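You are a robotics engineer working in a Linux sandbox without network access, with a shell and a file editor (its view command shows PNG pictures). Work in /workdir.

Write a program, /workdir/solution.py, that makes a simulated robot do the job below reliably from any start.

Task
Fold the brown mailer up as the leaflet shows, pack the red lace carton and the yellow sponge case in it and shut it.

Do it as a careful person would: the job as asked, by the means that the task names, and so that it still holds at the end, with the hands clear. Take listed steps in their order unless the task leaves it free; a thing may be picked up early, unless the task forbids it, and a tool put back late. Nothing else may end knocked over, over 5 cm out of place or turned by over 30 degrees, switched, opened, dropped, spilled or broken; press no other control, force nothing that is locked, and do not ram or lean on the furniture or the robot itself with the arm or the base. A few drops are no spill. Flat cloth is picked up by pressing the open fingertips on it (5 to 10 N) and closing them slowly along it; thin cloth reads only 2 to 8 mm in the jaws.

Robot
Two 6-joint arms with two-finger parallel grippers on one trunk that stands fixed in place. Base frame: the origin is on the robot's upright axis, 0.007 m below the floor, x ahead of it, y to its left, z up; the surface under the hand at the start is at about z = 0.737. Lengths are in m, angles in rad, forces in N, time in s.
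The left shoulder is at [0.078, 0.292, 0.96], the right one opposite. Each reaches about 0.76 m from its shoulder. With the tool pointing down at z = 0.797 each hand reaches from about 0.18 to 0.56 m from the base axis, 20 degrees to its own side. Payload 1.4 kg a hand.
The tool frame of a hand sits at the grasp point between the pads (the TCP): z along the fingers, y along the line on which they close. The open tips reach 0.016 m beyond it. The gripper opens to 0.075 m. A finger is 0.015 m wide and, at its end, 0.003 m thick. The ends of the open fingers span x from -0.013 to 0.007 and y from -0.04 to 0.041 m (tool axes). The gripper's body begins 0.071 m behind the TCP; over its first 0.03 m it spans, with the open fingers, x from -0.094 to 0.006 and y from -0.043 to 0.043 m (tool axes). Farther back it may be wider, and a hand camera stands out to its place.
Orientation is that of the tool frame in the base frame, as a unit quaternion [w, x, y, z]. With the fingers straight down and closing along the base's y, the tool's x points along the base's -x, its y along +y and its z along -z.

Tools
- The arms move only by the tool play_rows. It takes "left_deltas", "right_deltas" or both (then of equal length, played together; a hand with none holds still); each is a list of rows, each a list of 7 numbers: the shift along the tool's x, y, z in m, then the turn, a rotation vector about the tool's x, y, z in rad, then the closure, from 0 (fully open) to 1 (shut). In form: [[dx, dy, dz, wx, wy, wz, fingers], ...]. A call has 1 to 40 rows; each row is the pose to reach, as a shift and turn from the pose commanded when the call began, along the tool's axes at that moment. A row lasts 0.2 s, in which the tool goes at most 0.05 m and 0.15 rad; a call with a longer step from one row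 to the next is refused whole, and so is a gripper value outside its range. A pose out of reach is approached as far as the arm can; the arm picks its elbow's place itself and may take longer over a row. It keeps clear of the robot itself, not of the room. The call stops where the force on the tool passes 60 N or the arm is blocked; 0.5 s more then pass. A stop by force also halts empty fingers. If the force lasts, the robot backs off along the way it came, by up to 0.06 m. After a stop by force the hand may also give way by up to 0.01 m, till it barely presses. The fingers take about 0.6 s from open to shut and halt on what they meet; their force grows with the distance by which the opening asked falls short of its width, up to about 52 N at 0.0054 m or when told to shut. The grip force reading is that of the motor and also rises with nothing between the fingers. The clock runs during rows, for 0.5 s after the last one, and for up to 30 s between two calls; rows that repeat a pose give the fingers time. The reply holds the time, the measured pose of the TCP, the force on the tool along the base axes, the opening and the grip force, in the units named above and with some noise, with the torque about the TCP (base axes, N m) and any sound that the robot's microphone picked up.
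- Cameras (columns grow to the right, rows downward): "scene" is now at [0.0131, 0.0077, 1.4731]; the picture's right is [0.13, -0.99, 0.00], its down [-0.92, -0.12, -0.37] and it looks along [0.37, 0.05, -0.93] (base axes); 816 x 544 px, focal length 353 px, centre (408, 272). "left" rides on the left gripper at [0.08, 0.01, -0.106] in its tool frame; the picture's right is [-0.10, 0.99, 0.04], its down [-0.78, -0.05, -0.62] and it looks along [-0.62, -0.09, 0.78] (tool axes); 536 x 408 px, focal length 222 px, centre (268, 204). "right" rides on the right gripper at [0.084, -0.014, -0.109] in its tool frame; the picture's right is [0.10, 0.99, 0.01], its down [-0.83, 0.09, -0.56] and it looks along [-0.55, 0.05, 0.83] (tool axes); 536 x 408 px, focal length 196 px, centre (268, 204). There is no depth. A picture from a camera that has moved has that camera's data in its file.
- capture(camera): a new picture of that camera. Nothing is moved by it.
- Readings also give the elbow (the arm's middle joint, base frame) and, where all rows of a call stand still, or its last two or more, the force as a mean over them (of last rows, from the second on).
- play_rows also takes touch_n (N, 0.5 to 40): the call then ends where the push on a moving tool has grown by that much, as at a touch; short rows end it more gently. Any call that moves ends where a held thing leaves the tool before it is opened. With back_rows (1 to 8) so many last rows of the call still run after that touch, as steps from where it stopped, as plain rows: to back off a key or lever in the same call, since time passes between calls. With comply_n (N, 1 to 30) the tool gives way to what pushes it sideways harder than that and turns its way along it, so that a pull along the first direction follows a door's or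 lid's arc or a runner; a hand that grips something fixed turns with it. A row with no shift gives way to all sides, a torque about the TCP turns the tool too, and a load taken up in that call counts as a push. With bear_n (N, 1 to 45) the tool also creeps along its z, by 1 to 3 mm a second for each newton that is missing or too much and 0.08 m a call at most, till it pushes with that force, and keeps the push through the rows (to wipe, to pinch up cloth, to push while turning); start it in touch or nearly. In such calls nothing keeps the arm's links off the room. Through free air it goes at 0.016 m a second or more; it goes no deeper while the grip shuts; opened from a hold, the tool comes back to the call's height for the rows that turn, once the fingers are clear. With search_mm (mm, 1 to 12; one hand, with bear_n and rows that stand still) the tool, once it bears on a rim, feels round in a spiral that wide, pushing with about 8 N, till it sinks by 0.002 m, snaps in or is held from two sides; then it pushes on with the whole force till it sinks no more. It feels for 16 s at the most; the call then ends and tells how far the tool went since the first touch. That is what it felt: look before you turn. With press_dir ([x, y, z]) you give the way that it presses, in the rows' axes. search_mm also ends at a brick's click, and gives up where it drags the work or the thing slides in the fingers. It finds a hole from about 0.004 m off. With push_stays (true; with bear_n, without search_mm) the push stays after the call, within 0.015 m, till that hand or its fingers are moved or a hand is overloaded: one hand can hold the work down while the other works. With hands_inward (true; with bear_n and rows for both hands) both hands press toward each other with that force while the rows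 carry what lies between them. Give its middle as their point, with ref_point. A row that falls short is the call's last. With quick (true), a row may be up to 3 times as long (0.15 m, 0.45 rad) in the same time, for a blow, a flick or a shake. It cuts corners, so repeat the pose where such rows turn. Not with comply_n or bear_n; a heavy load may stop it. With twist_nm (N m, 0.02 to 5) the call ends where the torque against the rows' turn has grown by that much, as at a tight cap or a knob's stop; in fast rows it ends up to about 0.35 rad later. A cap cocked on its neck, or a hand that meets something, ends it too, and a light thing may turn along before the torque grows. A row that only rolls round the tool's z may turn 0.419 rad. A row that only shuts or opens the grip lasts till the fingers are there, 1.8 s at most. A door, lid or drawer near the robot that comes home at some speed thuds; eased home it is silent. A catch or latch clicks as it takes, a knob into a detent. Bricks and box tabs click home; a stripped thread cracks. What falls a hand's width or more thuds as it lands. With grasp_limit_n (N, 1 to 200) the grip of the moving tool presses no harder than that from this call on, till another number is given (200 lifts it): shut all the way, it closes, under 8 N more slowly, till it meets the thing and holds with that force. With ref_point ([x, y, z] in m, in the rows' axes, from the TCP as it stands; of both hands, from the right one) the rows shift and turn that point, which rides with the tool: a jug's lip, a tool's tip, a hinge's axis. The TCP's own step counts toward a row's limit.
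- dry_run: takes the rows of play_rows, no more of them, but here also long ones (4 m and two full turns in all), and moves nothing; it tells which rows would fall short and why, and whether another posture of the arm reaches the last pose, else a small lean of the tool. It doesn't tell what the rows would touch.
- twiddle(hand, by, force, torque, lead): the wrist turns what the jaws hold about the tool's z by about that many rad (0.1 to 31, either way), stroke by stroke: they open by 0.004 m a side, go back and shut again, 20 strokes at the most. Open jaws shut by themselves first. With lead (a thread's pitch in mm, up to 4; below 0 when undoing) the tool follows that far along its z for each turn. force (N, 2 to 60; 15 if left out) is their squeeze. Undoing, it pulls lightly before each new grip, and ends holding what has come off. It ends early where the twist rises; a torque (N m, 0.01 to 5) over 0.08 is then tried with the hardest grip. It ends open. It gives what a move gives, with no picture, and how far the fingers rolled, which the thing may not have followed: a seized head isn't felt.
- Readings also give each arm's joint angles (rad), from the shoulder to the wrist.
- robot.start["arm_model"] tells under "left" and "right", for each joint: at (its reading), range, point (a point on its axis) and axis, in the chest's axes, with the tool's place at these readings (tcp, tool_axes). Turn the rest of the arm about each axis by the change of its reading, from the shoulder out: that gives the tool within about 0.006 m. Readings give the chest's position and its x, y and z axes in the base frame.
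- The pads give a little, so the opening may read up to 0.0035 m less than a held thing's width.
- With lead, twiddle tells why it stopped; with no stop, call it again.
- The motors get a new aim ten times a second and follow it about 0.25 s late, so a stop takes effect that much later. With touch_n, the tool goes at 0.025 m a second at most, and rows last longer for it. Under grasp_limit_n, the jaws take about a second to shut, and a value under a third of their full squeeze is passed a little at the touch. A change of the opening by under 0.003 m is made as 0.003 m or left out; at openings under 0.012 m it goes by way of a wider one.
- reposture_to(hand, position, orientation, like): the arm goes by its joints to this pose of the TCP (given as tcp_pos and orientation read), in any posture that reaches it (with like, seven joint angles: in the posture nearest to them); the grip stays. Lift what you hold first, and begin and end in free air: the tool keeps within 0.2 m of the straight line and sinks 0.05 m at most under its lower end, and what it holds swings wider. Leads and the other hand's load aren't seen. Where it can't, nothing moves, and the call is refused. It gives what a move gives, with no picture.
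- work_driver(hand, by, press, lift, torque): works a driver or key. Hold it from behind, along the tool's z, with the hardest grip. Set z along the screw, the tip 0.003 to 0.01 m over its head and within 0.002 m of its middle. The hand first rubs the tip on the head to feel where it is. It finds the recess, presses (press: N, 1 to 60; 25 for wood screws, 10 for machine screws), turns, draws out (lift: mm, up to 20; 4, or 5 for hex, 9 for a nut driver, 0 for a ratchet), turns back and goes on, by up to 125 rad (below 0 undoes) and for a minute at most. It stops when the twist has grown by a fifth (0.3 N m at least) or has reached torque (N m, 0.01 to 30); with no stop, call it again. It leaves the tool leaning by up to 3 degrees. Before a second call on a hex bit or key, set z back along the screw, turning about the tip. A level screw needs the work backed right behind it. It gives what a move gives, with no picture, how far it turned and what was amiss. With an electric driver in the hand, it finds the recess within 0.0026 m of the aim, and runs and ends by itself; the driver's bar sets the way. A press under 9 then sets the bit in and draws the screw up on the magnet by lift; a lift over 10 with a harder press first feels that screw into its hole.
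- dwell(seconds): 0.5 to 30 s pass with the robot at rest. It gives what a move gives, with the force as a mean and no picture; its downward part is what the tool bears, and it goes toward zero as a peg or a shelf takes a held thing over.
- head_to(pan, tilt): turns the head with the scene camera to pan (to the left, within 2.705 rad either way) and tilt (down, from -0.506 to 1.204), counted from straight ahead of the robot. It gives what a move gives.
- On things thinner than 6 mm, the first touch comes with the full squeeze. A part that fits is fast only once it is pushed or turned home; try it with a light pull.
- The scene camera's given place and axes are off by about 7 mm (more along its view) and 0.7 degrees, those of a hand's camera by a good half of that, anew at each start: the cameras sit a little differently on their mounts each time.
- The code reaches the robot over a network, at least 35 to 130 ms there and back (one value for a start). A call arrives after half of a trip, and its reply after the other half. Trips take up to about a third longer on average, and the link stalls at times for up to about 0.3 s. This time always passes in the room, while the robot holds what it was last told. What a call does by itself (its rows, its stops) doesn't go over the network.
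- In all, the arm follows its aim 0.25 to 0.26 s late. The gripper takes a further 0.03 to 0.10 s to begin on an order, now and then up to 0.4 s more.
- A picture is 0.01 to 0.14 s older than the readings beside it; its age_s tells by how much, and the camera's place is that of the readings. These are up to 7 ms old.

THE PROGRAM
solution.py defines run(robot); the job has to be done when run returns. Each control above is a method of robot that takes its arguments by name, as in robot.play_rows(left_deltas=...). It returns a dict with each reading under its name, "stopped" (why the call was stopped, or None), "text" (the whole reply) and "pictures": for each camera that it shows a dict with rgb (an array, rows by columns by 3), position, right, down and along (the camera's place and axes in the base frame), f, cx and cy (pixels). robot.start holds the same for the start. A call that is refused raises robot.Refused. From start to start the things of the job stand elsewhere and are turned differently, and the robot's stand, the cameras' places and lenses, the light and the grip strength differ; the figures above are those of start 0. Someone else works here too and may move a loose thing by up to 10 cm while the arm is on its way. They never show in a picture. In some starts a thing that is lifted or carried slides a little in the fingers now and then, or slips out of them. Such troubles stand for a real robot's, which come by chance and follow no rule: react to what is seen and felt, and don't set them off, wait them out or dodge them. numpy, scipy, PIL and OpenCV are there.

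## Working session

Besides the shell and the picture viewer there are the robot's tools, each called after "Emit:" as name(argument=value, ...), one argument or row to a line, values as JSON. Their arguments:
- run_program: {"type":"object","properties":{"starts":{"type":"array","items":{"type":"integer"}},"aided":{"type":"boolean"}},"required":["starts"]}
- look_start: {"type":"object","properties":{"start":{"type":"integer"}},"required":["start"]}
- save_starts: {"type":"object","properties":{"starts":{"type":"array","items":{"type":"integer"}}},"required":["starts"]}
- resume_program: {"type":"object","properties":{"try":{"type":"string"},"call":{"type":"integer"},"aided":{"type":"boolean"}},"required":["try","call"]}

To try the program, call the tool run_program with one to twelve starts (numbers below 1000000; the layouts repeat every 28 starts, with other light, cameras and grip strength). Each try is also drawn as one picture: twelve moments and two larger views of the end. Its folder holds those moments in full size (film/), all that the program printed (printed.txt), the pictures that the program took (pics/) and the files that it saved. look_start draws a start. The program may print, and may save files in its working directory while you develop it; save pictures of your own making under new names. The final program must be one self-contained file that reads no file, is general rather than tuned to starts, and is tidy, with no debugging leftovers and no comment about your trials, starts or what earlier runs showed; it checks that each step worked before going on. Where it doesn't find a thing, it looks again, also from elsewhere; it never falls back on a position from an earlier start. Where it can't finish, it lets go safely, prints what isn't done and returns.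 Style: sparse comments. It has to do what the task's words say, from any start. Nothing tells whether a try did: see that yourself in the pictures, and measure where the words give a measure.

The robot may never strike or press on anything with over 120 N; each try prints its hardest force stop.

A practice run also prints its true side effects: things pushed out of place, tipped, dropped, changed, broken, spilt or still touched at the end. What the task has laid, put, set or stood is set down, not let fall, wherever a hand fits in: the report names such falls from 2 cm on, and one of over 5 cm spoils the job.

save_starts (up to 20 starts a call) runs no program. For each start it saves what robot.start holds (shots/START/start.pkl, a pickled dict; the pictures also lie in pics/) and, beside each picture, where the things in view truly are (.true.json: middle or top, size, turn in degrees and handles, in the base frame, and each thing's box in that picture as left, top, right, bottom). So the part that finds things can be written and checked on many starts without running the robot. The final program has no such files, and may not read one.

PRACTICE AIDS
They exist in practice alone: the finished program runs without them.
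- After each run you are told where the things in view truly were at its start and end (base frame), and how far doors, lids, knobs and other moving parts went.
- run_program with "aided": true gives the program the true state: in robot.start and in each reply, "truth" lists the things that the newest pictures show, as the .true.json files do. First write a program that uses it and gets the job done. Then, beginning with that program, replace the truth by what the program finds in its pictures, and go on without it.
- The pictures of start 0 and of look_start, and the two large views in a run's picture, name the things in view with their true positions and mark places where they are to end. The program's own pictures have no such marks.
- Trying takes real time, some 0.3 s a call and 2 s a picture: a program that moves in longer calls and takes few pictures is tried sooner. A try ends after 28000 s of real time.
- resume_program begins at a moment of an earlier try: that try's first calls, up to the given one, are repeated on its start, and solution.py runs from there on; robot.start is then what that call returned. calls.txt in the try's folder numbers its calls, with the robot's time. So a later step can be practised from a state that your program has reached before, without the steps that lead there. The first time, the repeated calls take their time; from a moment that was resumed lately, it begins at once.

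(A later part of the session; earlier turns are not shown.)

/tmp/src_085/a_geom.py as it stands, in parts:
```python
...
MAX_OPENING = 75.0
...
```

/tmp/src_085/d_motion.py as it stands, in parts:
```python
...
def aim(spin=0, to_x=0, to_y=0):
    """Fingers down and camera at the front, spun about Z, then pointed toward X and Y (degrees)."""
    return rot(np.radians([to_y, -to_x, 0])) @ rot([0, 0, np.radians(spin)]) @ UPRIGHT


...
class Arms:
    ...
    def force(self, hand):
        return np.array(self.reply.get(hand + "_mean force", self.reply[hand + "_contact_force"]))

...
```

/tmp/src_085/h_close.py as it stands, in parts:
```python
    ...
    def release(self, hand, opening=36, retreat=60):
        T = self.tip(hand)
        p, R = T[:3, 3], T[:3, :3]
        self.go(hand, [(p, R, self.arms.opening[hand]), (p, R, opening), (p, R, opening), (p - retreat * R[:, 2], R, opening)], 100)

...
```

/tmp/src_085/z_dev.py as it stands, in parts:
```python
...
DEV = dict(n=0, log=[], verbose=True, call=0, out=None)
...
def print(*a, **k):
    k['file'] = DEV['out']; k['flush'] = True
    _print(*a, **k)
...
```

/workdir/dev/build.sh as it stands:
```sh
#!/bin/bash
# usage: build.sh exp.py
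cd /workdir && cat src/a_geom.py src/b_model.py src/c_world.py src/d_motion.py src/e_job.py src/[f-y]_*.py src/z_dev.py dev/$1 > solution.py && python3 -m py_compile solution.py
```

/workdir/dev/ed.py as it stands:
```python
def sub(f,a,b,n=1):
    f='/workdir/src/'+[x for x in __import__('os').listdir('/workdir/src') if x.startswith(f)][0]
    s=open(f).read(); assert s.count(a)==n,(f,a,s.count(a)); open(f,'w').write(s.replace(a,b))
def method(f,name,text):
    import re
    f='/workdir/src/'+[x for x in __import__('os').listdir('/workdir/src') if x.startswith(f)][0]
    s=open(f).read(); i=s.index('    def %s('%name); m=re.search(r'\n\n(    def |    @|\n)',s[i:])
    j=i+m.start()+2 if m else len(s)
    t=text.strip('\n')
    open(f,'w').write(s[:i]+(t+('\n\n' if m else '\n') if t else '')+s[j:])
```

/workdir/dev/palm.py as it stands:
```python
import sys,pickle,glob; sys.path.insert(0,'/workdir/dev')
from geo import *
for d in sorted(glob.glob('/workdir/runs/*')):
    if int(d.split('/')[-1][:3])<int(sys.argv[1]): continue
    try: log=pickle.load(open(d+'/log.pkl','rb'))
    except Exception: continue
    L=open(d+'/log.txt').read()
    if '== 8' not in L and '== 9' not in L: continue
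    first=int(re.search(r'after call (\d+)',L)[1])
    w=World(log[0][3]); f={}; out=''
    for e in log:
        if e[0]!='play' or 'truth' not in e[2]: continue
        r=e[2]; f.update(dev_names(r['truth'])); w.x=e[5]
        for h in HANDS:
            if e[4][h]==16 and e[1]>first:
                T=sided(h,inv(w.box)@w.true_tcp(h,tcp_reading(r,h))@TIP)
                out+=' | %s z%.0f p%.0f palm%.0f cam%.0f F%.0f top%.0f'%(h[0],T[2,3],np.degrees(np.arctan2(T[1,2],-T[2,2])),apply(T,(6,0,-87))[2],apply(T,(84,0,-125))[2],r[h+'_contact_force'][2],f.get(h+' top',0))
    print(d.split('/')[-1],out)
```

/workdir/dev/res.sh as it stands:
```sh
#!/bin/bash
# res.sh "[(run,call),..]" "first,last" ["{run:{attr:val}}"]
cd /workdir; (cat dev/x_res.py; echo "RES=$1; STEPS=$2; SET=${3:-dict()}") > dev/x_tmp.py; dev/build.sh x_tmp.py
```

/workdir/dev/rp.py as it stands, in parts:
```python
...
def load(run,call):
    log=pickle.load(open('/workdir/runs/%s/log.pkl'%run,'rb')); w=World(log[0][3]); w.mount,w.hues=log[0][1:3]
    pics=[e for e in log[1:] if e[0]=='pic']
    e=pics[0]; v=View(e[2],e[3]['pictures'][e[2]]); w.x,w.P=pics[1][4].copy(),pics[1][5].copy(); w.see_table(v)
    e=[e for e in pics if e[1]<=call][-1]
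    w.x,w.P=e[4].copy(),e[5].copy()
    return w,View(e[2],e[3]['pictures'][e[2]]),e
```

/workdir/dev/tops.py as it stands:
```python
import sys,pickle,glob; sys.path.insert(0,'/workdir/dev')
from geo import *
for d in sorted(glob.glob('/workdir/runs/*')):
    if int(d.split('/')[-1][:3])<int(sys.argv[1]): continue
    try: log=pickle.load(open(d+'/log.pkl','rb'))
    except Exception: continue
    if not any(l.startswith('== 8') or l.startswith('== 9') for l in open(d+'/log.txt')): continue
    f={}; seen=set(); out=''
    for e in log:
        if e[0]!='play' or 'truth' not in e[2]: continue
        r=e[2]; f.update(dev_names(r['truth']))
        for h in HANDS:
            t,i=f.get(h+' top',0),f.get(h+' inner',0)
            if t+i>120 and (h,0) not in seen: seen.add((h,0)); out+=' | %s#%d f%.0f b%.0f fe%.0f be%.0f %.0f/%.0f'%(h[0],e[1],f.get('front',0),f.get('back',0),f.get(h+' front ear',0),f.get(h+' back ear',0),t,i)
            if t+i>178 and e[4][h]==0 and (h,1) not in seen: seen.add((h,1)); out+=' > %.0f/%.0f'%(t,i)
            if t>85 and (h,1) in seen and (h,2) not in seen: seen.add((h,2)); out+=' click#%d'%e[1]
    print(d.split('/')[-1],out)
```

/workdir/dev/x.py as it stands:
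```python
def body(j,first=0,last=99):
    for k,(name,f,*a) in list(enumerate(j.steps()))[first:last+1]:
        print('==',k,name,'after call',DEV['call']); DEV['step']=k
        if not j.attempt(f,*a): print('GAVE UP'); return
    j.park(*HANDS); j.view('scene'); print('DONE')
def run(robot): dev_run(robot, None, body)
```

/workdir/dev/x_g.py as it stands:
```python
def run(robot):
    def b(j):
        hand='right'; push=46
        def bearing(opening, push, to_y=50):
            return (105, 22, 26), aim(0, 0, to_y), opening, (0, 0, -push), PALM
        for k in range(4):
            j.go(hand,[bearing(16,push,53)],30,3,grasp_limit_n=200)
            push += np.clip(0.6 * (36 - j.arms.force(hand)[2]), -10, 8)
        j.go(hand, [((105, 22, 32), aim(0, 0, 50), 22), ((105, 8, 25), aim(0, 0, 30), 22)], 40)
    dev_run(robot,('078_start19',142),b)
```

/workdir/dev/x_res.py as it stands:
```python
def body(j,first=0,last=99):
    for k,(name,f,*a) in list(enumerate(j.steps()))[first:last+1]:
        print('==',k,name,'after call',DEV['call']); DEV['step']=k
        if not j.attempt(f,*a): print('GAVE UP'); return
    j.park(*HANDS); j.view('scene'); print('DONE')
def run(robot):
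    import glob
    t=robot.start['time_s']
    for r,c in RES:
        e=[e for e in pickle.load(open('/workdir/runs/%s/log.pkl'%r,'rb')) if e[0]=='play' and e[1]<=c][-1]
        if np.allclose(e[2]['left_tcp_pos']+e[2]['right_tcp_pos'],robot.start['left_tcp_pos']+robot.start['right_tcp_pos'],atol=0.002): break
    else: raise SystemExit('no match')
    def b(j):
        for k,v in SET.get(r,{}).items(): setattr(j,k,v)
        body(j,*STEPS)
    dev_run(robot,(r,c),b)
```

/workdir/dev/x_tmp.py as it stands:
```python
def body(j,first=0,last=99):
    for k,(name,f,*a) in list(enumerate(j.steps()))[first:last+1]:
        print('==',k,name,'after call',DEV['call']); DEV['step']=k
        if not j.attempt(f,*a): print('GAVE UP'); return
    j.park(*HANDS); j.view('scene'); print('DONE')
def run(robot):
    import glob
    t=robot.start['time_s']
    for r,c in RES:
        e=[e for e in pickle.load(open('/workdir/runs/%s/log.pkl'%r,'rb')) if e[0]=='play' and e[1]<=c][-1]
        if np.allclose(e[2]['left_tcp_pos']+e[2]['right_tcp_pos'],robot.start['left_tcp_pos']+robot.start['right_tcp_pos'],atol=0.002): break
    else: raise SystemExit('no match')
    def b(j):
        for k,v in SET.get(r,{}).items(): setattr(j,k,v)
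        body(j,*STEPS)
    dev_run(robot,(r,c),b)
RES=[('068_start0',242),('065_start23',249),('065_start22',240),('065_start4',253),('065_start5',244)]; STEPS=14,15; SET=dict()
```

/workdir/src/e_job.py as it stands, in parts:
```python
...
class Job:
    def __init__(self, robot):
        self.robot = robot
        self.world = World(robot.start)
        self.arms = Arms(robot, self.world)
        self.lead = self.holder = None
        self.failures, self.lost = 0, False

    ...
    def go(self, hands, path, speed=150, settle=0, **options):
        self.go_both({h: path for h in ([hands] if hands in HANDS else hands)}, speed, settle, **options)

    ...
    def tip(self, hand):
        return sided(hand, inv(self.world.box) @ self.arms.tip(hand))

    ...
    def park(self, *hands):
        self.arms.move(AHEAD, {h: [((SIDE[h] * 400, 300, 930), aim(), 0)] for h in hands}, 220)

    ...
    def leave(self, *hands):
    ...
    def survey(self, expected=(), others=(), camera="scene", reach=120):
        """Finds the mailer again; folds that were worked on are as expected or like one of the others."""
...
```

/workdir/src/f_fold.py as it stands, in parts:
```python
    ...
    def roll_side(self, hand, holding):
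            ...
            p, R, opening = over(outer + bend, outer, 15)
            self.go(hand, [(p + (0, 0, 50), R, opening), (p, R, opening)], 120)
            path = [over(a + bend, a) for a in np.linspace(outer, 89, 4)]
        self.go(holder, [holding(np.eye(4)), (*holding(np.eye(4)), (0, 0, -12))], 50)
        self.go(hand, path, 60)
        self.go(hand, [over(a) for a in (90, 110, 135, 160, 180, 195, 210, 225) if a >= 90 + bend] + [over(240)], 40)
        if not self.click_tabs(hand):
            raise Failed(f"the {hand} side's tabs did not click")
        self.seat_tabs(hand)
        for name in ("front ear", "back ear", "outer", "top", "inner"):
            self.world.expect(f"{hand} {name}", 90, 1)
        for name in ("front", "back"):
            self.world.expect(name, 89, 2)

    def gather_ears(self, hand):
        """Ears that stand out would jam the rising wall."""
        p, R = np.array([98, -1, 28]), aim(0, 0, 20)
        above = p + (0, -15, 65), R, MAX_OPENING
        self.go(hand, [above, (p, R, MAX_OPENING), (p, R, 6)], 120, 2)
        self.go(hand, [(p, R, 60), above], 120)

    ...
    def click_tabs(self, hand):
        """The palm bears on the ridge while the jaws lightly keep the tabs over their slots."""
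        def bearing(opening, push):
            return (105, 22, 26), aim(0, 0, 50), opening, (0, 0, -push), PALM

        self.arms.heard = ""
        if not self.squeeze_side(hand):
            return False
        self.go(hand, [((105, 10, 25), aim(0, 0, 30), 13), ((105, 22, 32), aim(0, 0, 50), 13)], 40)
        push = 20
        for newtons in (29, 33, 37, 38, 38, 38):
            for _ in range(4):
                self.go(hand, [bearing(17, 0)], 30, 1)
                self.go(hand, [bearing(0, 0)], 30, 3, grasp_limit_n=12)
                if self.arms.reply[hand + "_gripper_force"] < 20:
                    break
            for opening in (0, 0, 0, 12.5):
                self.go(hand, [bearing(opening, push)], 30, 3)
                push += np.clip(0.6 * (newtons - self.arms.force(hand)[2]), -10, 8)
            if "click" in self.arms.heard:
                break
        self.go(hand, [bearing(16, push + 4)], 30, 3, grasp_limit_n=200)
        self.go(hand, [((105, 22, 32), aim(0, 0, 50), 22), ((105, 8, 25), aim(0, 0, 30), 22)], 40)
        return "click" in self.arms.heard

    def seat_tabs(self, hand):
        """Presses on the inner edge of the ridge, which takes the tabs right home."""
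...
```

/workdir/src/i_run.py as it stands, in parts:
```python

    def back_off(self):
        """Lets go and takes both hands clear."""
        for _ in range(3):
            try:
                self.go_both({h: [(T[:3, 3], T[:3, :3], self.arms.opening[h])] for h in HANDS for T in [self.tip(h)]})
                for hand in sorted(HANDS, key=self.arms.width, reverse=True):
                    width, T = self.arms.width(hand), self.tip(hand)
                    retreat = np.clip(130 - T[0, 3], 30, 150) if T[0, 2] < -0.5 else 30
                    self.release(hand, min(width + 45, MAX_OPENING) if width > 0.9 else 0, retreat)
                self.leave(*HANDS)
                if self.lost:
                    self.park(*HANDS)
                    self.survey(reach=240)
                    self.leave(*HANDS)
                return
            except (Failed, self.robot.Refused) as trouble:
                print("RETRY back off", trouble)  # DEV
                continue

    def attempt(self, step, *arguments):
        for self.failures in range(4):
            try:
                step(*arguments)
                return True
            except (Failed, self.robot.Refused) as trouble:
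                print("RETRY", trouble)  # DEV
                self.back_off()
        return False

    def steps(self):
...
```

```bash
cd /workdir/dev && python3 - <<'EOF'
from ed import *
method('f','seat_tabs','')
sub('f','''        self.seat_tabs(hand)
''','')
sub('f','return (105, 22, 26), aim(0, 0, 50), opening','return (105, 29, 26), aim(0, 0, 51), opening')
sub('f','((105, 22, 32), aim(0, 0, 50), 13)','((105, 29, 32), aim(0, 0, 51), 13)')
sub('f','((105, 22, 32), aim(0, 0, 50), 22)','((105, 29, 32), aim(0, 0, 51), 22)')
sub('f','''        self.go(hand, [bearing(16, push + 4)], 30, 3, grasp_limit_n=200)
''','''        for _ in range(2):
            self.go(hand, [bearing(16, push)], 30, 3, grasp_limit_n=200)
            push += np.clip(36 - self.arms.force(hand)[2], -10, 12)
''')
method('i','back_off','''
    def succeeds(self, action, *arguments):
        try:
            action(*arguments)
            return True
        except (Failed, self.robot.Refused) as trouble:
            self.trouble = trouble
            print("RETRY", action.__name__, trouble)  # DEV
            return False

    def let_go(self, hand):
        width, T = self.arms.width(hand), self.tip(hand)
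        retreat = np.clip(130 - T[0, 3], 30, 150) if T[0, 2] < -0.5 else 30
        self.release(hand, min(width + 45, MAX_OPENING) if width > 0.9 else 0, retreat)

    def look_around(self):
        self.park(*HANDS)
        self.survey(reach=240)
        self.leave(*HANDS)

    def back_off(self):
        """Lets go and takes both hands clear."""
        for _ in range(3):
            self.succeeds(self.go_both, {h: [(T[:3, 3], T[:3, :3], self.arms.opening[h])]
                                         for h in HANDS for T in [self.tip(h)]})
            hands = sorted(HANDS, key=self.arms.width, reverse=True)
            if all([self.succeeds(action, hand) for action in (self.let_go, self.leave) for hand in hands]):
                break
        if self.lost:
            self.succeeds(self.look_around)
''')
method('i','attempt','''
    def attempt(self, step, *arguments):
        """Tries a step a few times; gives what went wrong, if it never worked."""
        for self.failures in range(4):
            if self.succeeds(step, *arguments):
                return None
            trouble = self.trouble
            self.back_off()
        return trouble
''')
sub('e','self.lead = self.holder = None','self.lead = self.holder = self.trouble = None')
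EOF
cd ..; sed -i 's/if not j.attempt(f,\*a)/if j.attempt(f,*a)/' dev/x.py dev/x_res.py; dev/res.sh "[('078_start19',121),('086_start9',116)]" 8,11
```

```text
(no output)
```

Emit:
resume_program(
  try="078_start19",
  call=121,
  aided=true,
)

```text
start 19: the program ran to its end; ended at 478 s after 109 calls; force stops 0; side effects: none; picture: runs/088_start19/film.png
truly, at the start (base frame, m): brown mailer middle [0.389, 0.043, 0.727], turned -97.0 degrees; red lace carton middle [0.337, 0.441, 0.734], turned -78.0 degrees; brown mailer inside top [0.393, 0.043, 0.728], turned -97.0 degrees; yellow sponge case middle [0.445, -0.331, 0.734], turned -75.0 degrees; brown mailer left front ear middle [0.31, 0.189, 0.727], turned to -0.0 degrees (shut 90.0, open 0.0); brown mailer front wall middle [0.292, 0.056, 0.727], turned to 0.0 degrees (shut 90.0, open 0.0); brown mailer left outer wall middle [0.406, 0.182, 0.727], turned to 0.0 degrees (shut 90.0, open 0.0); brown mailer left wall top middle [0.411, 0.217, 0.727], turned to 0.0 degrees (shut 90.0, open 0.0); brown mailer left inner wall middle [0.415, 0.251, 0.727], turned to 0.0 degrees (shut 90.0, open 0.0); brown mailer left back ear middle [0.502, 0.165, 0.727], turned to 0.0 degrees (shut 90.0, open 0.0); brown mailer right inner wall middle [0.363, -0.164, 0.727], turned to 0.0 degrees (shut 90.0, open 0.0); brown mailer back wall middle [0.486, 0.031, 0.727], turned to -0.0 degrees (shut 90.0, open 0.0); brown mailer right front ear middle [0.276, -0.078, 0.727], turned to -0.0 degrees (shut 90.0, open 0.0); brown mailer right wall top middle [0.367, -0.13, 0.727], turned to 0.0 degrees (shut 90.0, open 0.0); brown mailer right outer wall middle [0.372, -0.095, 0.727], turned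 to 0.0 degrees (shut 90.0, open 0.0); brown mailer left lid wing middle [0.599, 0.139, 0.727], turned to 0.0 degrees (shut 90.0, open 0.0)
truly, at the end (base frame, m): brown mailer middle [0.4, 0.001, 0.727], turned -87.0 degrees; red lace carton middle [0.408, 0.043, 0.737], turned -177.0 degrees; brown mailer inside top [0.404, 0.001, 0.728], turned -87.0 degrees; yellow sponge case middle [0.419, -0.037, 0.737], turned 2.0 degrees; brown mailer left lid wing middle [0.463, 0.125, 0.857], turned to 0.1 degrees (shut 90.0, open 0.0); brown mailer left wall top middle [0.395, 0.106, 0.79], turned to 91.2 degrees (shut 90.0, open 0.0); brown mailer right lid wing middle [0.475, -0.116, 0.857], turned to 0.0 degrees (shut 90.0, open 0.0); brown mailer right wall top middle [0.406, -0.104, 0.79], turned to 91.7 degrees (shut 90.0, open 0.0); brown mailer left outer wall middle [0.395, 0.11, 0.759], turned to 89.6 degrees (shut 90.0, open 0.0); brown mailer left inner wall middle [0.395, 0.103, 0.759], turned to 88.2 degrees (shut 90.0, open 0.0); brown mailer right outer wall middle [0.406, -0.107, 0.759], turned to 89.6 degrees (shut 90.0, open 0.0); brown mailer right inner wall middle [0.406, -0.1, 0.759], turned to 87.7 degrees (shut 90.0, open 0.0); brown mailer tuck flap middle [0.471, 0.005, 0.948], turned to -0.0 degrees (shut 90.0, open 0.0); brown mailer lid middle [0.469, 0.005, 0.855], turned to -0.5 degrees (shut 90.0, open 0.0); lace holder middle [0.681, 0.42, 0.732], turned -84.0 degrees; brown mailer front wall middle [0.334, -0.002, 0.758], turned to 89.3 degrees (shut 90.0, open 0.0)
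truly, parts that move: brown mailer left front ear turns from 90 (shut) to 0 (open) degrees: -0 at the start, -31.5 to 148.2 on the way, 89.6 at the end; brown mailer front wall turns from 90 (shut) to 0 (open) degrees: 0 at the start, 0 to 147.8 on the way, 89.3 at the end; brown mailer left outer wall turns from 90 (shut) to 0 (open) degrees: 0 at the start, -0.1 to 90.4 on the way, 89.6 at the end; brown mailer left wall top turns from 90 (shut) to 0 (open) degrees: 0 at the start, 0 to 99.2 on the way, 91.2 at the end; brown mailer left inner wall turns from 90 (shut) to 0 (open) degrees: 0 at the start, 0 to 110.7 on the way, 88.2 at the end; brown mailer left back ear turns from 90 (shut) to 0 (open) degrees: 0 at the start, 0 to 147.8 on the way, 89.6 at the end; brown mailer right inner wall turns from 90 (shut) to 0 (open) degrees: 0 at the start, 0 to 111.4 on the way, 87.7 at the end; brown mailer back wall turns from 90 (shut) to 0 (open) degrees: -0 at the start, -0.1 to 89.3 on the way, 89.3 at the end
```

```bash
cd /workdir && dev/sum - 0 | cut -c1-150 | uniq -c; python3 dev/tops.py 088; python3 dev/palm.py 088; dev/lg 088_start19 10 22 | grep -v '^  ' | cut -c1-150; dev/lg 086_start9 8 26 | grep -v '^  seen' | cut -c1-190
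```

```text
      1 ##### 088_start19 DONE 
088_start19  | r#135 f87 b86 fe90 be90 98/49 > 69/111 click#145 | l#159 f88 b86 fe90 be90 99/49 > 69/111 click#175
088_start19  | r z13 p50 palm65 cam30 F26 top92 | r z8 p49 palm61 cam27 F38 top92 | l z13 p49 palm66 cam32 F27 top91 | l z9 p48 palm62 cam29 F38 top91
== 10 pack the carton after call 180
#181 t410 | L [-328,-170,234] e[0,1,1] F[1,1,-1] w0 | R [313,-200,232] e[2,1,-1] F[0,-1,-1] w0 
item carton [-431.8  -41.3] 54.578155517578125
#184 t413 | L [-434,-41,160] e[-2,0,0] F[2,-4,-2] w75 
#185 t416 | L [-431,-40,89] e[0,1,1] F[-1,-2,0] w75 
#187 t418 | L [-444,-44,31] e[0,1,1] F[1,0,2] w75 
#188 t420 | L [-444,-45,9] e[1,0,1] F[1,0,2] w75 
#189 t421 | L [-443,-45,9] e[1,0,1] F[0,0,1] w56 
#190 t423 | L [-444,-45,9] e[1,0,1] F[0,1,0] w44 
#191 t424 | L [-444,-45,24] e[0,1,1] F[0,0,-2] w44 
item width 48.0
#192 t427 | L [-192,-11,24] e[-2,-1,-1] F[-2,-3,1] w44 
#193 t428 | L [-160,-12,85] e[0,-2,0] F[0,0,-2] w44 
#194 t430 | L [-40,-1,84] e[0,-1,-1] F[-4,-4,0] w44 
#195 t431 | L [-41,4,55] e[-1,-1,0] F[-2,-2,1] w44 
#196 t432 | L [-41,4,20] e[-1,-1,2] F[1,0,3] w44 
#197 t433 | L [-41,9,15] e[-1,-2,0] F[-2,-4,2] w44 
#198 t434 | L [-39,12,13] e[1,1,4] F[-4,-4,7] w44 BOX[0.396,0.0,0.727] -88.0 0 
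== 8 lock one side wall after call 116
  TRUE [0.378, -0.037, 0.739] -90.0 tilt 0
  TRUE [0.378, -0.037, 0.739] -90.0 tilt 0
#119 t290 | R [105,72,51] e[0,0,0] F[0,0,1] w40 
#120 t292 | R [106,72,51] e[1,0,0] F[1,2,2] w2 BOX[0.378,-0.037,0.74] -91.0 0 Rbe=91
#121 t298 | R [106,33,38] e[1,0,0] F[-1,1,3] w2 BOX[0.379,-0.036,0.739] -91.0 0 back=83 Rbe=89
  TRUE [0.379, -0.036, 0.739] -91.0 tilt 0
#123 t299 | R [106,32,37] e[1,0,0] F[1,-1,4] w2 BOX[0.38,-0.037,0.739] -92.0 0 
#124 t303 | L [-98,-1,27] e[0,0,-1] F[1,0,0] w6 Lfe=95 Lbe=95
#125 t305 | L [-98,-17,92] e[0,-1,-1] F[0,1,-3] w75 Lfe=85 Lbe=86
#126 t306 | R [111,33,38] e[2,0,0] F[-1,3,1] w2 BOX[0.381,-0.038,0.751] -92.0 6 Router=6
#127 t309 | L [-229,8,16] e[-2,0,-1] F[-3,3,-1] w0 
#128 t311 | R [107,32,36] e[-4,17,16] F[4,-6,14] w2 BOX[0.381,-0.037,0.739] -92.0 0 back=84 Louter=10 Ltop=5 Linner=5 Router=1
#129 t314 | L [-149,8,110] e[-3,0,-1] F[-2,0,-2] w0 BOX[0.38,-0.038,0.739] -91.0 0 Lfe=86 Louter=64 Ltop=8 Linner=7 Rbe=91
#130 t318 | L [-92,12,27] e[2,4,4] F[-3,-3,7] w32 BOX[0.38,-0.039,0.739] -91.0 0 Lfe=90 Lbe=90 Louter=90 Ltop=89 Linner=60
#131 t320 | L [-99,13,24] e[5,3,1] F[1,2,4] w15 Ltop=72 Linner=99
#132 t322 | L [-102,13,25] e[3,3,2] F[0,0,0] w9 Ltop=70 Linner=109
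#133 t324 | L [-104,21,31] e[1,-1,-1] F[0,0,2] w13 BOX[0.381,-0.038,0.739] -92.0 0 
#134 t325 | L [-105,21,26] e[0,-1,0] F[1,0,2] w17 
#135 t326 | L [-104,22,26] e[1,0,0] F[1,-1,1] w9 BOX[0.382,-0.038,0.739] -92.0 0 Linner=111
#136 t329 | L [-104,21,24] e[12,16,17] F[-2,-4,14] w9 
#137 t330 | L [-104,20,22] e[15,23,23] F[-2,-9,22] w9 Ltop=73 Linner=107
#138 t332 | L [-105,20,20] e[16,26,26] F[0,-11,23] w9 Ltop=76 Linner=104
```

```bash
cd /workdir && sed -i 's/np.array(\[98, -1, 28\])/np.array([94, -1, 28])/' src/f_fold.py && cat > dev/grips.py <<'EOF'
import sys,pickle,glob,re
for d in sorted(glob.glob('/workdir/runs/*')):
    if int(d.split('/')[-1][:3])<int(sys.argv[1]): continue
    try: log=pickle.load(open(d+'/log.pkl','rb'))
    except Exception: continue
    out=''; P=[e for e in log if e[0]=='play']
    for a,e,n in zip(P,P[1:],P[2:]):
        for h in ('left','right'):
            if a[4][h] in (56,58,28) and e[4][h]<48 and e[4][h]>0:
                out+=' | #%d %s op%.1f w%.1f g%.1f>%.1f'%(e[1],h[0],e[4][h],1000*e[2][h+'_width'],e[2][h+'_gripper_force'],n[2][h+'_gripper_force'])
    print(d.split('/')[-1],out)
EOF
python3 dev/grips.py 088; dev/build.sh x.py
```

```text
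088_start19  | #190 l op45.5 w44.5 g9.1>9.3 | #214 r op46.3 w47.6 g16.1>16.1
```

Emit:
run_program(
  starts=[121,123,128,133,137,138],
  aided=true,
)

```text
start 121: the program ran to its end; ended at 647 s after 323 calls; force stops 0; side effects: none; picture: runs/089_start121/film.png
truly, at the start (base frame, m): brown mailer middle [0.374, -0.028, 0.739], turned -86.0 degrees; red lace carton middle [0.346, 0.283, 0.747], turned -129.0 degrees; brown mailer inside top [0.378, -0.028, 0.741], turned -86.0 degrees; yellow sponge case middle [0.363, -0.463, 0.747], turned 161.0 degrees; brown mailer right wall top middle [0.386, -0.202, 0.739], turned to 0.0 degrees (shut 90.0, open 0.0); brown mailer right front ear middle [0.287, -0.169, 0.739], turned to -0.0 degrees (shut 90.0, open 0.0); brown mailer right inner wall middle [0.389, -0.237, 0.739], turned to 0.0 degrees (shut 90.0, open 0.0); brown mailer right outer wall middle [0.384, -0.168, 0.739], turned to 0.0 degrees (shut 90.0, open 0.0); brown mailer left front ear middle [0.268, 0.1, 0.739], turned to -0.0 degrees (shut 90.0, open 0.0); brown mailer front wall middle [0.276, -0.035, 0.739], turned to 0.0 degrees (shut 90.0, open 0.0); brown mailer right back ear middle [0.48, -0.156, 0.739], turned to 0.0 degrees (shut 90.0, open 0.0); brown mailer left outer wall middle [0.364, 0.112, 0.739], turned to 0.0 degrees (shut 90.0, open 0.0); brown mailer left wall top middle [0.362, 0.147, 0.739], turned to 0.0 degrees (shut 90.0, open 0.0); brown mailer left inner wall middle [0.359, 0.181, 0.739], turned to 0.0 degrees (shut 90.0, open 0.0); brown mailer back wall middle [0.472, -0.021, 0.739], turned to -0.0 degrees (shut 90.0, open 0.0); brown mailer left back ear middle [0.461, 0.113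, 0.739], turned to 0.0 degrees (shut 90.0, open 0.0)
truly, at the end (base frame, m): red lace carton middle [0.418, -0.004, 0.75], turned 174.0 degrees; brown mailer right wall top middle [0.393, -0.152, 0.802], turned to 91.1 degrees (shut 90.0, open 0.0); brown mailer right outer wall middle [0.393, -0.155, 0.771], turned to 89.6 degrees (shut 90.0, open 0.0); brown mailer right inner wall middle [0.393, -0.148, 0.771], turned to 88.3 degrees (shut 90.0, open 0.0); brown mailer right lid wing middle [0.393, -0.144, 0.776], turned to 89.1 degrees (shut 90.0, open 0.0); lace stud middle [0.609, 0.383, 0.755], turned -88.0 degrees; lace stud middle [0.61, 0.341, 0.755], turned -88.0 degrees; lace stud middle [0.611, 0.299, 0.755], turned -88.0 degrees; brown mailer left wall top middle [0.415, 0.058, 0.802], turned to 90.5 degrees (shut 90.0, open 0.0); lace stud middle [0.612, 0.258, 0.755], turned -88.0 degrees; brown mailer lid middle [0.404, -0.047, 0.8], turned to 90.9 degrees (shut 90.0, open 0.0); brown mailer left outer wall middle [0.415, 0.061, 0.771], turned to 89.6 degrees (shut 90.0, open 0.0); brown mailer front wall middle [0.337, -0.04, 0.771], turned to 89.2 degrees (shut 90.0, open 0.0); brown mailer left inner wall middle [0.414, 0.054, 0.771], turned to 88.9 degrees (shut 90.0, open 0.0); lace holder middle [0.642, 0.3, 0.745], turned -88.0 degrees; lace stud middle [0.614, 0.216, 0.755], turned -88.0 degrees
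truly, parts that move: brown mailer right wall top turns from 90 (shut) to 0 (open) degrees: 0 at the start, 0 to 99.3 on the way, 91.1 at the end; brown mailer right front ear turns from 90 (shut) to 0 (open) degrees: -0 at the start, -44.9 to 149.6 on the way, 89.6 at the end; brown mailer right inner wall turns from 90 (shut) to 0 (open) degrees: 0 at the start, 0 to 110.6 on the way, 88.3 at the end; brown mailer right outer wall turns from 90 (shut) to 0 (open) degrees: 0 at the start, 0 to 90.4 on the way, 89.6 at the end; brown mailer left front ear turns from 90 (shut) to 0 (open) degrees: -0 at the start, -44.9 to 147 on the way, 89.6 at the end; brown mailer front wall turns from 90 (shut) to 0 (open) degrees: 0 at the start, 0 to 151 on the way, 89.2 at the end; brown mailer right back ear turns from 90 (shut) to 0 (open) degrees: 0 at the start, 0 to 146 on the way, 89.6 at the end; brown mailer left outer wall turns from 90 (shut) to 0 (open) degrees: 0 at the start, -0.2 to 90.4 on the way, 89.6 at the end

start 123: the program ran to its end; ended at 756 s after 366 calls; force stops 0; side effects: none; picture: runs/089_start123/film.png
truly, at the start (base frame, m): brown mailer middle [0.399, -0.06, 0.73], turned -83.0 degrees; red lace carton middle [0.331, 0.341, 0.738], turned -103.0 degrees; brown mailer inside top [0.403, -0.06, 0.732], turned -83.0 degrees; yellow sponge case middle [0.519, -0.398, 0.738], turned 25.0 degrees; brown mailer left front ear middle [0.287, 0.063, 0.73], turned to -0.0 degrees (shut 90.0, open 0.0); brown mailer left wall top middle [0.379, 0.114, 0.73], turned to 0.0 degrees (shut 90.0, open 0.0); brown mailer left outer wall middle [0.383, 0.079, 0.73], turned to 0.0 degrees (shut 90.0, open 0.0); brown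 mailer left inner wall middle [0.375, 0.148, 0.73], turned to 0.0 degrees (shut 90.0, open 0.0); brown mailer front wall middle [0.302, -0.072, 0.73], turned to 0.0 degrees (shut 90.0, open 0.0); brown mailer left back ear middle [0.48, 0.085, 0.73], turned to 0.0 degrees (shut 90.0, open 0.0); brown mailer right inner wall middle [0.424, -0.268, 0.73], turned to 0.0 degrees (shut 90.0, open 0.0); brown mailer right front ear middle [0.319, -0.205, 0.73], turned to -0.0 degrees (shut 90.0, open 0.0); brown mailer back wall middle [0.497, -0.049, 0.73], turned to -0.0 degrees (shut 90.0, open 0.0); brown mailer right wall top middle [0.42, -0.234, 0.73], turned to 0.0 degrees (shut 90.0, open 0.0); brown mailer right outer wall middle [0.416, -0.199, 0.73], turned to 0.0 degrees (shut 90.0, open 0.0); brown mailer left lid wing middle [0.58, 0.083, 0.73], turned to 0.0 degrees (shut 90.0, open 0.0)
truly, at the end (base frame, m): brown mailer middle [0.437, -0.012, 0.73], turned -84.0 degrees; red lace carton middle [0.437, 0.035, 0.741], turned -174.0 degrees; brown mailer inside top [0.441, -0.011, 0.732], turned -84.0 degrees; yellow sponge case middle [0.449, -0.049, 0.741], turned 1.0 degrees; brown mailer right lid wing middle [0.443, -0.109, 0.81], turned to 88.3 degrees (shut 90.0, open 0.0); brown mailer left lid wing middle [0.424, 0.085, 0.81], turned to 88.2 degrees (shut 90.0, open 0.0); brown mailer left wall top middle [0.427, 0.093, 0.793], turned to 89.5 degrees (shut 90.0, open 0.0); brown mailer right wall top middle [0.448, -0.117, 0.793], turned to 90.8 degrees (shut 90.0, open 0.0); brown mailer left outer wall middle [0.427, 0.096, 0.762], turned to 89.6 degrees (shut 90.0, open 0.0); brown mailer right outer wall middle [0.448, -0.12, 0.762], turned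 to 89.6 degrees (shut 90.0, open 0.0); brown mailer tuck flap middle [0.366, -0.019, 0.858], turned to 44.6 degrees (shut 90.0, open 0.0); brown mailer lid middle [0.448, -0.011, 0.829], turned to 55.8 degrees (shut 90.0, open 0.0); brown mailer front wall middle [0.372, -0.018, 0.761], turned to 90.9 degrees (shut 90.0, open 0.0); brown mailer back wall middle [0.503, -0.005, 0.762], turned to 91.2 degrees (shut 90.0, open 0.0); lace stud middle [0.658, 0.276, 0.745], turned -84.0 degrees; lace stud middle [0.653, 0.318, 0.745], turned -84.0 degrees
truly, parts that move: brown mailer left front ear turns from 90 (shut) to 0 (open) degrees: -0 at the start, -27.3 to 148.8 on the way, 89.6 at the end; brown mailer left wall top turns from 90 (shut) to 0 (open) degrees: 0 at the start, 0 to 96.6 on the way, 89.5 at the end; brown mailer left outer wall turns from 90 (shut) to 0 (open) degrees: 0 at the start, -0.2 to 90.4 on the way, 89.6 at the end; brown mailer left inner wall turns from 90 (shut) to 0 (open) degrees: 0 at the start, 0 to 112.1 on the way, 89.9 at the end; brown mailer front wall turns from 90 (shut) to 0 (open) degrees: 0 at the start, 0 to 146.1 on the way, 90.9 at the end; brown mailer left back ear turns from 90 (shut) to 0 (open) degrees: 0 at the start, 0 to 147.8 on the way, 89.6 at the end; brown mailer right inner wall turns from 90 (shut) to 0 (open) degrees: 0 at the start, 0 to 109.6 on the way, 88.5 at the end; brown mailer right front ear turns from 90 (shut) to 0 (open) degrees: -0 at the start, -27.3 to 147.6 on the way, 89.6 at the end

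start 128: the program ran to its end; ended at 601 s after 281 calls; force stops 0; side effects: none; picture: runs/089_start128/film.png
truly, at the start (base frame, m): brown mailer middle [0.379, -0.124, 0.729], turned -99.0 degrees; red lace carton middle [0.346, 0.31, 0.736], turned 36.0 degrees; brown mailer inside top [0.383, -0.124, 0.73], turned -99.0 degrees; yellow sponge case middle [0.463, -0.389, 0.736], turned -132.0 degrees; brown mailer right outer wall middle [0.357, -0.262, 0.729], turned to 0.0 degrees (shut 90.0, open 0.0); brown mailer right wall top middle [0.352, -0.296, 0.729], turned to 0.0 degrees (shut 90.0, open 0.0); brown mailer left front ear middle [0.304, 0.025, 0.729], turned to -0.0 degrees (shut 90.0, open 0.0); brown mailer right inner wall middle [0.346, -0.33, 0.729], turned to 0.0 degrees (shut 90.0, open 0.0); brown mailer right back ear middle [0.454, -0.272, 0.729], turned to 0.0 degrees (shut 90.0, open 0.0); brown mailer left inner wall middle [0.412, 0.083, 0.729], turned to 0.0 degrees (shut 90.0, open 0.0); brown mailer left wall top middle [0.406, 0.049, 0.729], turned to 0.0 degrees (shut 90.0, open 0.0); brown mailer left outer wall middle [0.401, 0.015, 0.729], turned to 0.0 degrees (shut 90.0, open 0.0); brown mailer right front ear middle [0.262, -0.242, 0.729], turned to -0.0 degrees (shut 90.0, open 0.0); brown mailer back wall middle [0.476, -0.139, 0.729], turned to -0.0 degrees (shut 90.0, open 0.0); brown mailer right lid wing middle [0.554, -0.273, 0.729], turned to 0.0 degrees (shut 90.0, open 0.0); brown mailer front wall middle [0.282, -0.108, 0.729], turned to 0.0 degrees (shut 90.0, open 0.0)
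truly, at the end (base frame, m): red lace carton middle [0.405, 0.033, 0.739], turned -5.0 degrees; brown mailer right wall top middle [0.386, -0.112, 0.792], turned to 90.8 degrees (shut 90.0, open 0.0); brown mailer left wall top middle [0.4, 0.098, 0.792], turned to 90.6 degrees (shut 90.0, open 0.0); brown mailer right outer wall middle [0.386, -0.115, 0.761], turned to 89.6 degrees (shut 90.0, open 0.0); brown mailer right inner wall middle [0.386, -0.108, 0.761], turned to 88.6 degrees (shut 90.0, open 0.0); brown mailer right lid wing middle [0.386, -0.104, 0.766], turned to 89.1 degrees (shut 90.0, open 0.0); brown mailer left outer wall middle [0.401, 0.101, 0.761], turned to 89.6 degrees (shut 90.0, open 0.0); brown mailer left inner wall middle [0.4, 0.094, 0.761], turned to 88.8 degrees (shut 90.0, open 0.0); lace stud middle [0.644, 0.41, 0.744], turned -86.0 degrees; lace stud middle [0.653, 0.284, 0.744], turned -86.0 degrees; lace stud middle [0.656, 0.242, 0.744], turned -86.0 degrees; brown mailer lid middle [0.393, -0.007, 0.79], turned to 90.8 degrees (shut 90.0, open 0.0); lace holder middle [0.681, 0.328, 0.734], turned -86.0 degrees; brown mailer front wall middle [0.326, -0.002, 0.76], turned to 89.2 degrees (shut 90.0, open 0.0); orange elastic lace middle [0.684, 0.286, 0.744]
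truly, parts that move: brown mailer right outer wall turns from 90 (shut) to 0 (open) degrees: 0 at the start, 0 to 90.4 on the way, 89.6 at the end; brown mailer right wall top turns from 90 (shut) to 0 (open) degrees: 0 at the start, 0 to 99.2 on the way, 90.8 at the end; brown mailer left front ear turns from 90 (shut) to 0 (open) degrees: -0 at the start, -39.6 to 148.7 on the way, 89.6 at the end; brown mailer right inner wall turns from 90 (shut) to 0 (open) degrees: 0 at the start, 0 to 111.6 on the way, 88.6 at the end; brown mailer right back ear turns from 90 (shut) to 0 (open) degrees: 0 at the start, 0 to 150.2 on the way, 89.6 at the end; brown mailer left inner wall turns from 90 (shut) to 0 (open) degrees: 0 at the start, 0 to 111.4 on the way, 88.8 at the end; brown mailer left wall top turns from 90 (shut) to 0 (open) degrees: 0 at the start, 0 to 98.2 on the way, 90.6 at the end; brown mailer left outer wall turns from 90 (shut) to 0 (open) degrees: 0 at the start, -0.2 to 90.3 on the way, 89.6 at the end

start 133: the program ran to its end; ended at 648 s after 313 calls; force stops 0; side effects: none; picture: runs/089_start133/film.png
truly, at the start (base frame, m): brown mailer middle [0.415, -0.007, 0.727], turned -91.0 degrees; red lace carton middle [0.452, 0.403, 0.734], turned 175.0 degrees; brown mailer inside top [0.419, -0.007, 0.728], turned -91.0 degrees; yellow sponge case middle [0.421, -0.311, 0.734], turned -134.0 degrees; brown mailer right outer wall middle [0.412, -0.147, 0.727], turned to 0.0 degrees (shut 90.0, open 0.0); brown mailer right wall top middle [0.412, -0.182, 0.727], turned to 0.0 degrees (shut 90.0, open 0.0); brown mailer right front ear middle [0.316, -0.14, 0.727], turned to -0.0 degrees (shut 90.0,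 open 0.0); brown mailer right inner wall middle [0.411, -0.216, 0.727], turned to 0.0 degrees (shut 90.0, open 0.0); brown mailer right back ear middle [0.509, -0.144, 0.727], turned to 0.0 degrees (shut 90.0, open 0.0); brown mailer front wall middle [0.318, -0.005, 0.727], turned to 0.0 degrees (shut 90.0, open 0.0); brown mailer left front ear middle [0.321, 0.13, 0.727], turned to -0.0 degrees (shut 90.0, open 0.0); brown mailer back wall middle [0.513, -0.009, 0.727], turned to -0.0 degrees (shut 90.0, open 0.0); brown mailer left wall top middle [0.419, 0.168, 0.727], turned to 0.0 degrees (shut 90.0, open 0.0); brown mailer left outer wall middle [0.418, 0.133, 0.727], turned to 0.0 degrees (shut 90.0, open 0.0); brown mailer left inner wall middle [0.42, 0.202, 0.727], turned to 0.0 degrees (shut 90.0, open 0.0); brown mailer right lid wing middle [0.609, -0.132, 0.727], turned to 0.0 degrees (shut 90.0, open 0.0)
truly, at the end (base frame, m): brown mailer left wall top middle [0.413, 0.135, 0.79], turned to 91.1 degrees (shut 90.0, open 0.0); brown mailer left outer wall middle [0.413, 0.138, 0.759], turned to 89.6 degrees (shut 90.0, open 0.0); brown mailer left inner wall middle [0.413, 0.131, 0.759], turned to 88.2 degrees (shut 90.0, open 0.0); brown mailer left lid wing middle [0.413, 0.127, 0.764], turned to 89.1 degrees (shut 90.0, open 0.0); brown mailer right wall top middle [0.433, -0.074, 0.79], turned to 90.3 degrees (shut 90.0, open 0.0); brown mailer right outer wall middle [0.433, -0.078, 0.759], turned to 89.6 degrees (shut 90.0, open 0.0); brown mailer right inner wall middle [0.433, -0.071, 0.759], turned to 89.1 degrees (shut 90.0, open 0.0); brown mailer right lid wing middle [0.432, -0.067, 0.764], turned to 89.1 degrees (shut 90.0, open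 0.0); brown mailer lid middle [0.423, 0.03, 0.788], turned to 90.9 degrees (shut 90.0, open 0.0); brown mailer front wall middle [0.356, 0.024, 0.758], turned to 89.2 degrees (shut 90.0, open 0.0); brown mailer tuck flap middle [0.359, 0.024, 0.757], turned to 88.7 degrees (shut 90.0, open 0.0); brown mailer back wall middle [0.489, 0.037, 0.759], turned to 91.2 degrees (shut 90.0, open 0.0)
truly, parts that move: brown mailer right outer wall turns from 90 (shut) to 0 (open) degrees: 0 at the start, -0.3 to 90.4 on the way, 89.6 at the end; brown mailer right wall top turns from 90 (shut) to 0 (open) degrees: 0 at the start, 0 to 99.5 on the way, 90.3 at the end; brown mailer right front ear turns from 90 (shut) to 0 (open) degrees: -0 at the start, -48.1 to 148.8 on the way, 89.6 at the end; brown mailer right inner wall turns from 90 (shut) to 0 (open) degrees: 0 at the start, 0 to 107.7 on the way, 89.1 at the end; brown mailer right back ear turns from 90 (shut) to 0 (open) degrees: 0 at the start, 0 to 148.6 on the way, 89.6 at the end; brown mailer front wall turns from 90 (shut) to 0 (open) degrees: 0 at the start, 0 to 151.9 on the way, 89.2 at the end; brown mailer left front ear turns from 90 (shut) to 0 (open) degrees: -0 at the start, -48.1 to 149.5 on the way, 89.6 at the end; brown mailer back wall turns from 90 (shut) to 0 (open) degrees: -0 at the start, -0.1 to 91.2 on the way, 91.2 at the end

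start 137: the program ran to its end; ended at 638 s after 296 calls; force stops 0; side effects: none; picture: runs/089_start137/film.png
truly, at the start (base frame, m): brown mailer middle [0.339, -0.026, 0.727], turned -68.0 degrees; red lace carton middle [0.396, 0.353, 0.735], turned 77.0 degrees; brown mailer inside top [0.342, -0.025, 0.729], turned -68.0 degrees; yellow sponge case middle [0.34, -0.44, 0.735], turned 33.0 degrees; brown mailer right front ear middle [0.298, -0.187, 0.727], turned to -0.0 degrees (shut 90.0, open 0.0); brown mailer right outer wall middle [0.39, -0.156, 0.727], turned to 0.0 degrees (shut 90.0, open 0.0); brown mailer front wall middle [0.248, -0.062, 0.727], turned to 0.0 degrees (shut 90.0, open 0.0); brown mailer right wall top middle [0.403, -0.189, 0.727], turned to 0.0 degrees (shut 90.0, open 0.0); brown mailer right inner wall middle [0.416, -0.22, 0.727], turned to 0.0 degrees (shut 90.0, open 0.0); lace stud middle [0.634, 0.421, 0.743], turned -91.0 degrees; brown mailer right back ear middle [0.478, -0.116, 0.727], turned to 0.0 degrees (shut 90.0, open 0.0); lace stud middle [0.633, 0.379, 0.743], turned -91.0 degrees; brown mailer back wall middle [0.43, 0.01, 0.727], turned to -0.0 degrees (shut 90.0, open 0.0); lace stud middle [0.633, 0.337, 0.743], turned -91.0 degrees; orange elastic lace middle [0.665, 0.42, 0.743]; brown mailer left front ear middle [0.199, 0.064, 0.727], turned to -0.0 degrees (shut 90.0, open 0.0)
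truly, at the end (base frame, m): brown mailer middle [0.413, -0.01, 0.727], turned -87.0 degrees; brown mailer right wall top middle [0.419, -0.115, 0.79], turned to 90.7 degrees (shut 90.0, open 0.0); brown mailer left wall top middle [0.407, 0.095, 0.791], turned to 88.4 degrees (shut 90.0, open 0.0); brown mailer right outer wall middle [0.419, -0.118, 0.759], turned to 89.6 degrees (shut 90.0, open 0.0); brown mailer right inner wall middle [0.419, -0.111, 0.759], turned to 88.6 degrees (shut 90.0, open 0.0); brown mailer right lid wing middle [0.418, -0.107, 0.764], turned to 89.1 degrees (shut 90.0, open 0.0); brown mailer left outer wall middle [0.407, 0.099, 0.759], turned to 89.6 degrees (shut 90.0, open 0.0); brown mailer left inner wall middle [0.407, 0.092, 0.76], turned to 91.0 degrees (shut 90.0, open 0.0); brown mailer left lid wing middle [0.407, 0.088, 0.764], turned to 89.1 degrees (shut 90.0, open 0.0); lace stud middle [0.633, 0.379, 0.743], turned -91.0 degrees; lace stud middle [0.634, 0.421, 0.743], turned -91.0 degrees; lace stud middle [0.633, 0.337, 0.743], turned -91.0 degrees; lace stud middle [0.632, 0.295, 0.743], turned -91.0 degrees; lace stud middle [0.632, 0.253, 0.743], turned -91.0 degrees; orange elastic lace middle [0.664, 0.378, 0.743]; orange elastic lace middle [0.665, 0.42, 0.743]
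truly, parts that move: brown mailer right front ear turns from 90 (shut) to 0 (open) degrees: -0 at the start, -50 to 146.7 on the way, 89.6 at the end; brown mailer right outer wall turns from 90 (shut) to 0 (open) degrees: 0 at the start, 0 to 90.4 on the way, 89.6 at the end; brown mailer front wall turns from 90 (shut) to 0 (open) degrees: 0 at the start, 0 to 152.4 on the way, 89.3 at the end; brown mailer right wall top turns from 90 (shut) to 0 (open) degrees: 0 at the start, 0 to 99.2 on the way, 90.7 at the end; brown mailer right inner wall turns from 90 (shut) to 0 (open) degrees: 0 at the start, 0 to 111.2 on the way, 88.6 at the end; brown mailer right back ear turns from 90 (shut) to 0 (open) degrees: 0 at the start, 0 to 146.4 on the way, 89.6 at the end; brown mailer back wall turns from 90 (shut) to 0 (open) degrees: -0 at the start, -0.4 to 91.2 on the way, 91.1 at the end; brown mailer left front ear turns from 90 (shut) to 0 (open) degrees: -0 at the start, -50 to 150.3 on the way, 89.6 at the end

start 138: the program ran to its end; ended at 730 s after 353 calls; force stops 0; side effects: none; picture: runs/089_start138/film.png
truly, at the start (base frame, m): brown mailer middle [0.359, -0.021, 0.725], turned -50.0 degrees; red lace carton middle [0.343, 0.351, 0.732], turned -39.0 degrees; brown mailer inside top [0.362, -0.019, 0.726], turned -50.0 degrees; yellow sponge case middle [0.404, -0.387, 0.732], turned -86.0 degrees; brown mailer right front ear middle [0.372, -0.187, 0.725], turned to -0.0 degrees (shut 90.0, open 0.0); brown mailer right outer wall middle [0.449, -0.128, 0.725], turned to 0.0 degrees (shut 90.0, open 0.0); brown mailer left back ear middle [0.346, 0.144, 0.725], turned to 0.0 degrees (shut 90.0, open 0.0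); brown mailer front wall middle [0.284, -0.084, 0.725], turned to 0.0 degrees (shut 90.0, open 0.0); brown mailer right wall top middle [0.472, -0.155, 0.725], turned to 0.0 degrees (shut 90.0, open 0.0); brown mailer left outer wall middle [0.268, 0.086, 0.725], turned to 0.0 degrees (shut 90.0, open 0.0); brown mailer left wall top middle [0.246, 0.112, 0.725], turned to 0.0 degrees (shut 90.0, open 0.0); brown mailer left inner wall middle [0.224, 0.139, 0.725], turned to 0.0 degrees (shut 90.0, open 0.0); brown mailer right inner wall middle [0.494, -0.181, 0.725], turned to 0.0 degrees (shut 90.0, open 0.0); brown mailer left lid wing middle [0.431, 0.197, 0.725], turned to 0.0 degrees (shut 90.0, open 0.0); brown mailer back wall middle [0.434, 0.042, 0.725], turned to -0.0 degrees (shut 90.0, open 0.0); brown mailer left front ear middle [0.198, 0.019, 0.725], turned to -0.0 degrees (shut 90.0, open 0.0)
truly, at the end (base frame, m): brown mailer middle [0.423, 0.017, 0.725], turned -115.0 degrees; red lace carton middle [0.445, 0.06, 0.735], turned -25.0 degrees; yellow sponge case middle [0.414, -0.026, 0.735], turned -26.0 degrees; brown mailer left front ear middle [0.434, 0.128, 0.755], turned to 89.6 degrees (shut 90.0, open 0.0); brown mailer left lid wing middle [0.465, 0.105, 0.817], turned to 87.8 degrees (shut 90.0, open 0.0); brown mailer right lid wing middle [0.383, -0.072, 0.817], turned to 87.8 degrees (shut 90.0, open 0.0); brown mailer left wall top middle [0.468, 0.113, 0.788], turned to 91.2 degrees (shut 90.0, open 0.0); brown mailer right wall top middle [0.379, -0.078, 0.788], turned to 90.6 degrees (shut 90.0, open 0.0); brown mailer tuck flap middle [0.376, 0.039, 0.862], turned to 77.8 degrees (shut 90.0, open 0.0); brown mailer left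 outer wall middle [0.469, 0.116, 0.757], turned to 89.6 degrees (shut 90.0, open 0.0); brown mailer right outer wall middle [0.377, -0.081, 0.757], turned to 89.6 degrees (shut 90.0, open 0.0); brown mailer left inner wall middle [0.466, 0.109, 0.757], turned to 88.1 degrees (shut 90.0, open 0.0); brown mailer right inner wall middle [0.38, -0.075, 0.757], turned to 88.7 degrees (shut 90.0, open 0.0); brown mailer front wall middle [0.363, 0.045, 0.756], turned to 90.0 degrees (shut 90.0, open 0.0); lace holder middle [0.649, 0.378, 0.73], turned -85.0 degrees; brown mailer lid middle [0.44, 0.009, 0.833], turned to 45.4 degrees (shut 90.0, open 0.0)
truly, parts that move: brown mailer right front ear turns from 90 (shut) to 0 (open) degrees: -0 at the start, -34.9 to 148.4 on the way, 89.6 at the end; brown mailer right outer wall turns from 90 (shut) to 0 (open) degrees: 0 at the start, 0 to 90.3 on the way, 89.6 at the end; brown mailer left back ear turns from 90 (shut) to 0 (open) degrees: 0 at the start, 0 to 149.9 on the way, 89.6 at the end; brown mailer front wall turns from 90 (shut) to 0 (open) degrees: 0 at the start, 0 to 148.5 on the way, 90 at the end; brown mailer right wall top turns from 90 (shut) to 0 (open) degrees: 0 at the start, 0 to 94.7 on the way, 90.6 at the end; brown mailer left outer wall turns from 90 (shut) to 0 (open) degrees: 0 at the start, -0.2 to 90.4 on the way, 89.6 at the end; brown mailer left wall top turns from 90 (shut) to 0 (open) degrees: 0 at the start, 0 to 98.9 on the way, 91.2 at the end; brown mailer left inner wall turns from 90 (shut) to 0 (open) degrees: 0 at the start, 0 to 111.4 on the way, 88.1 at the end
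```

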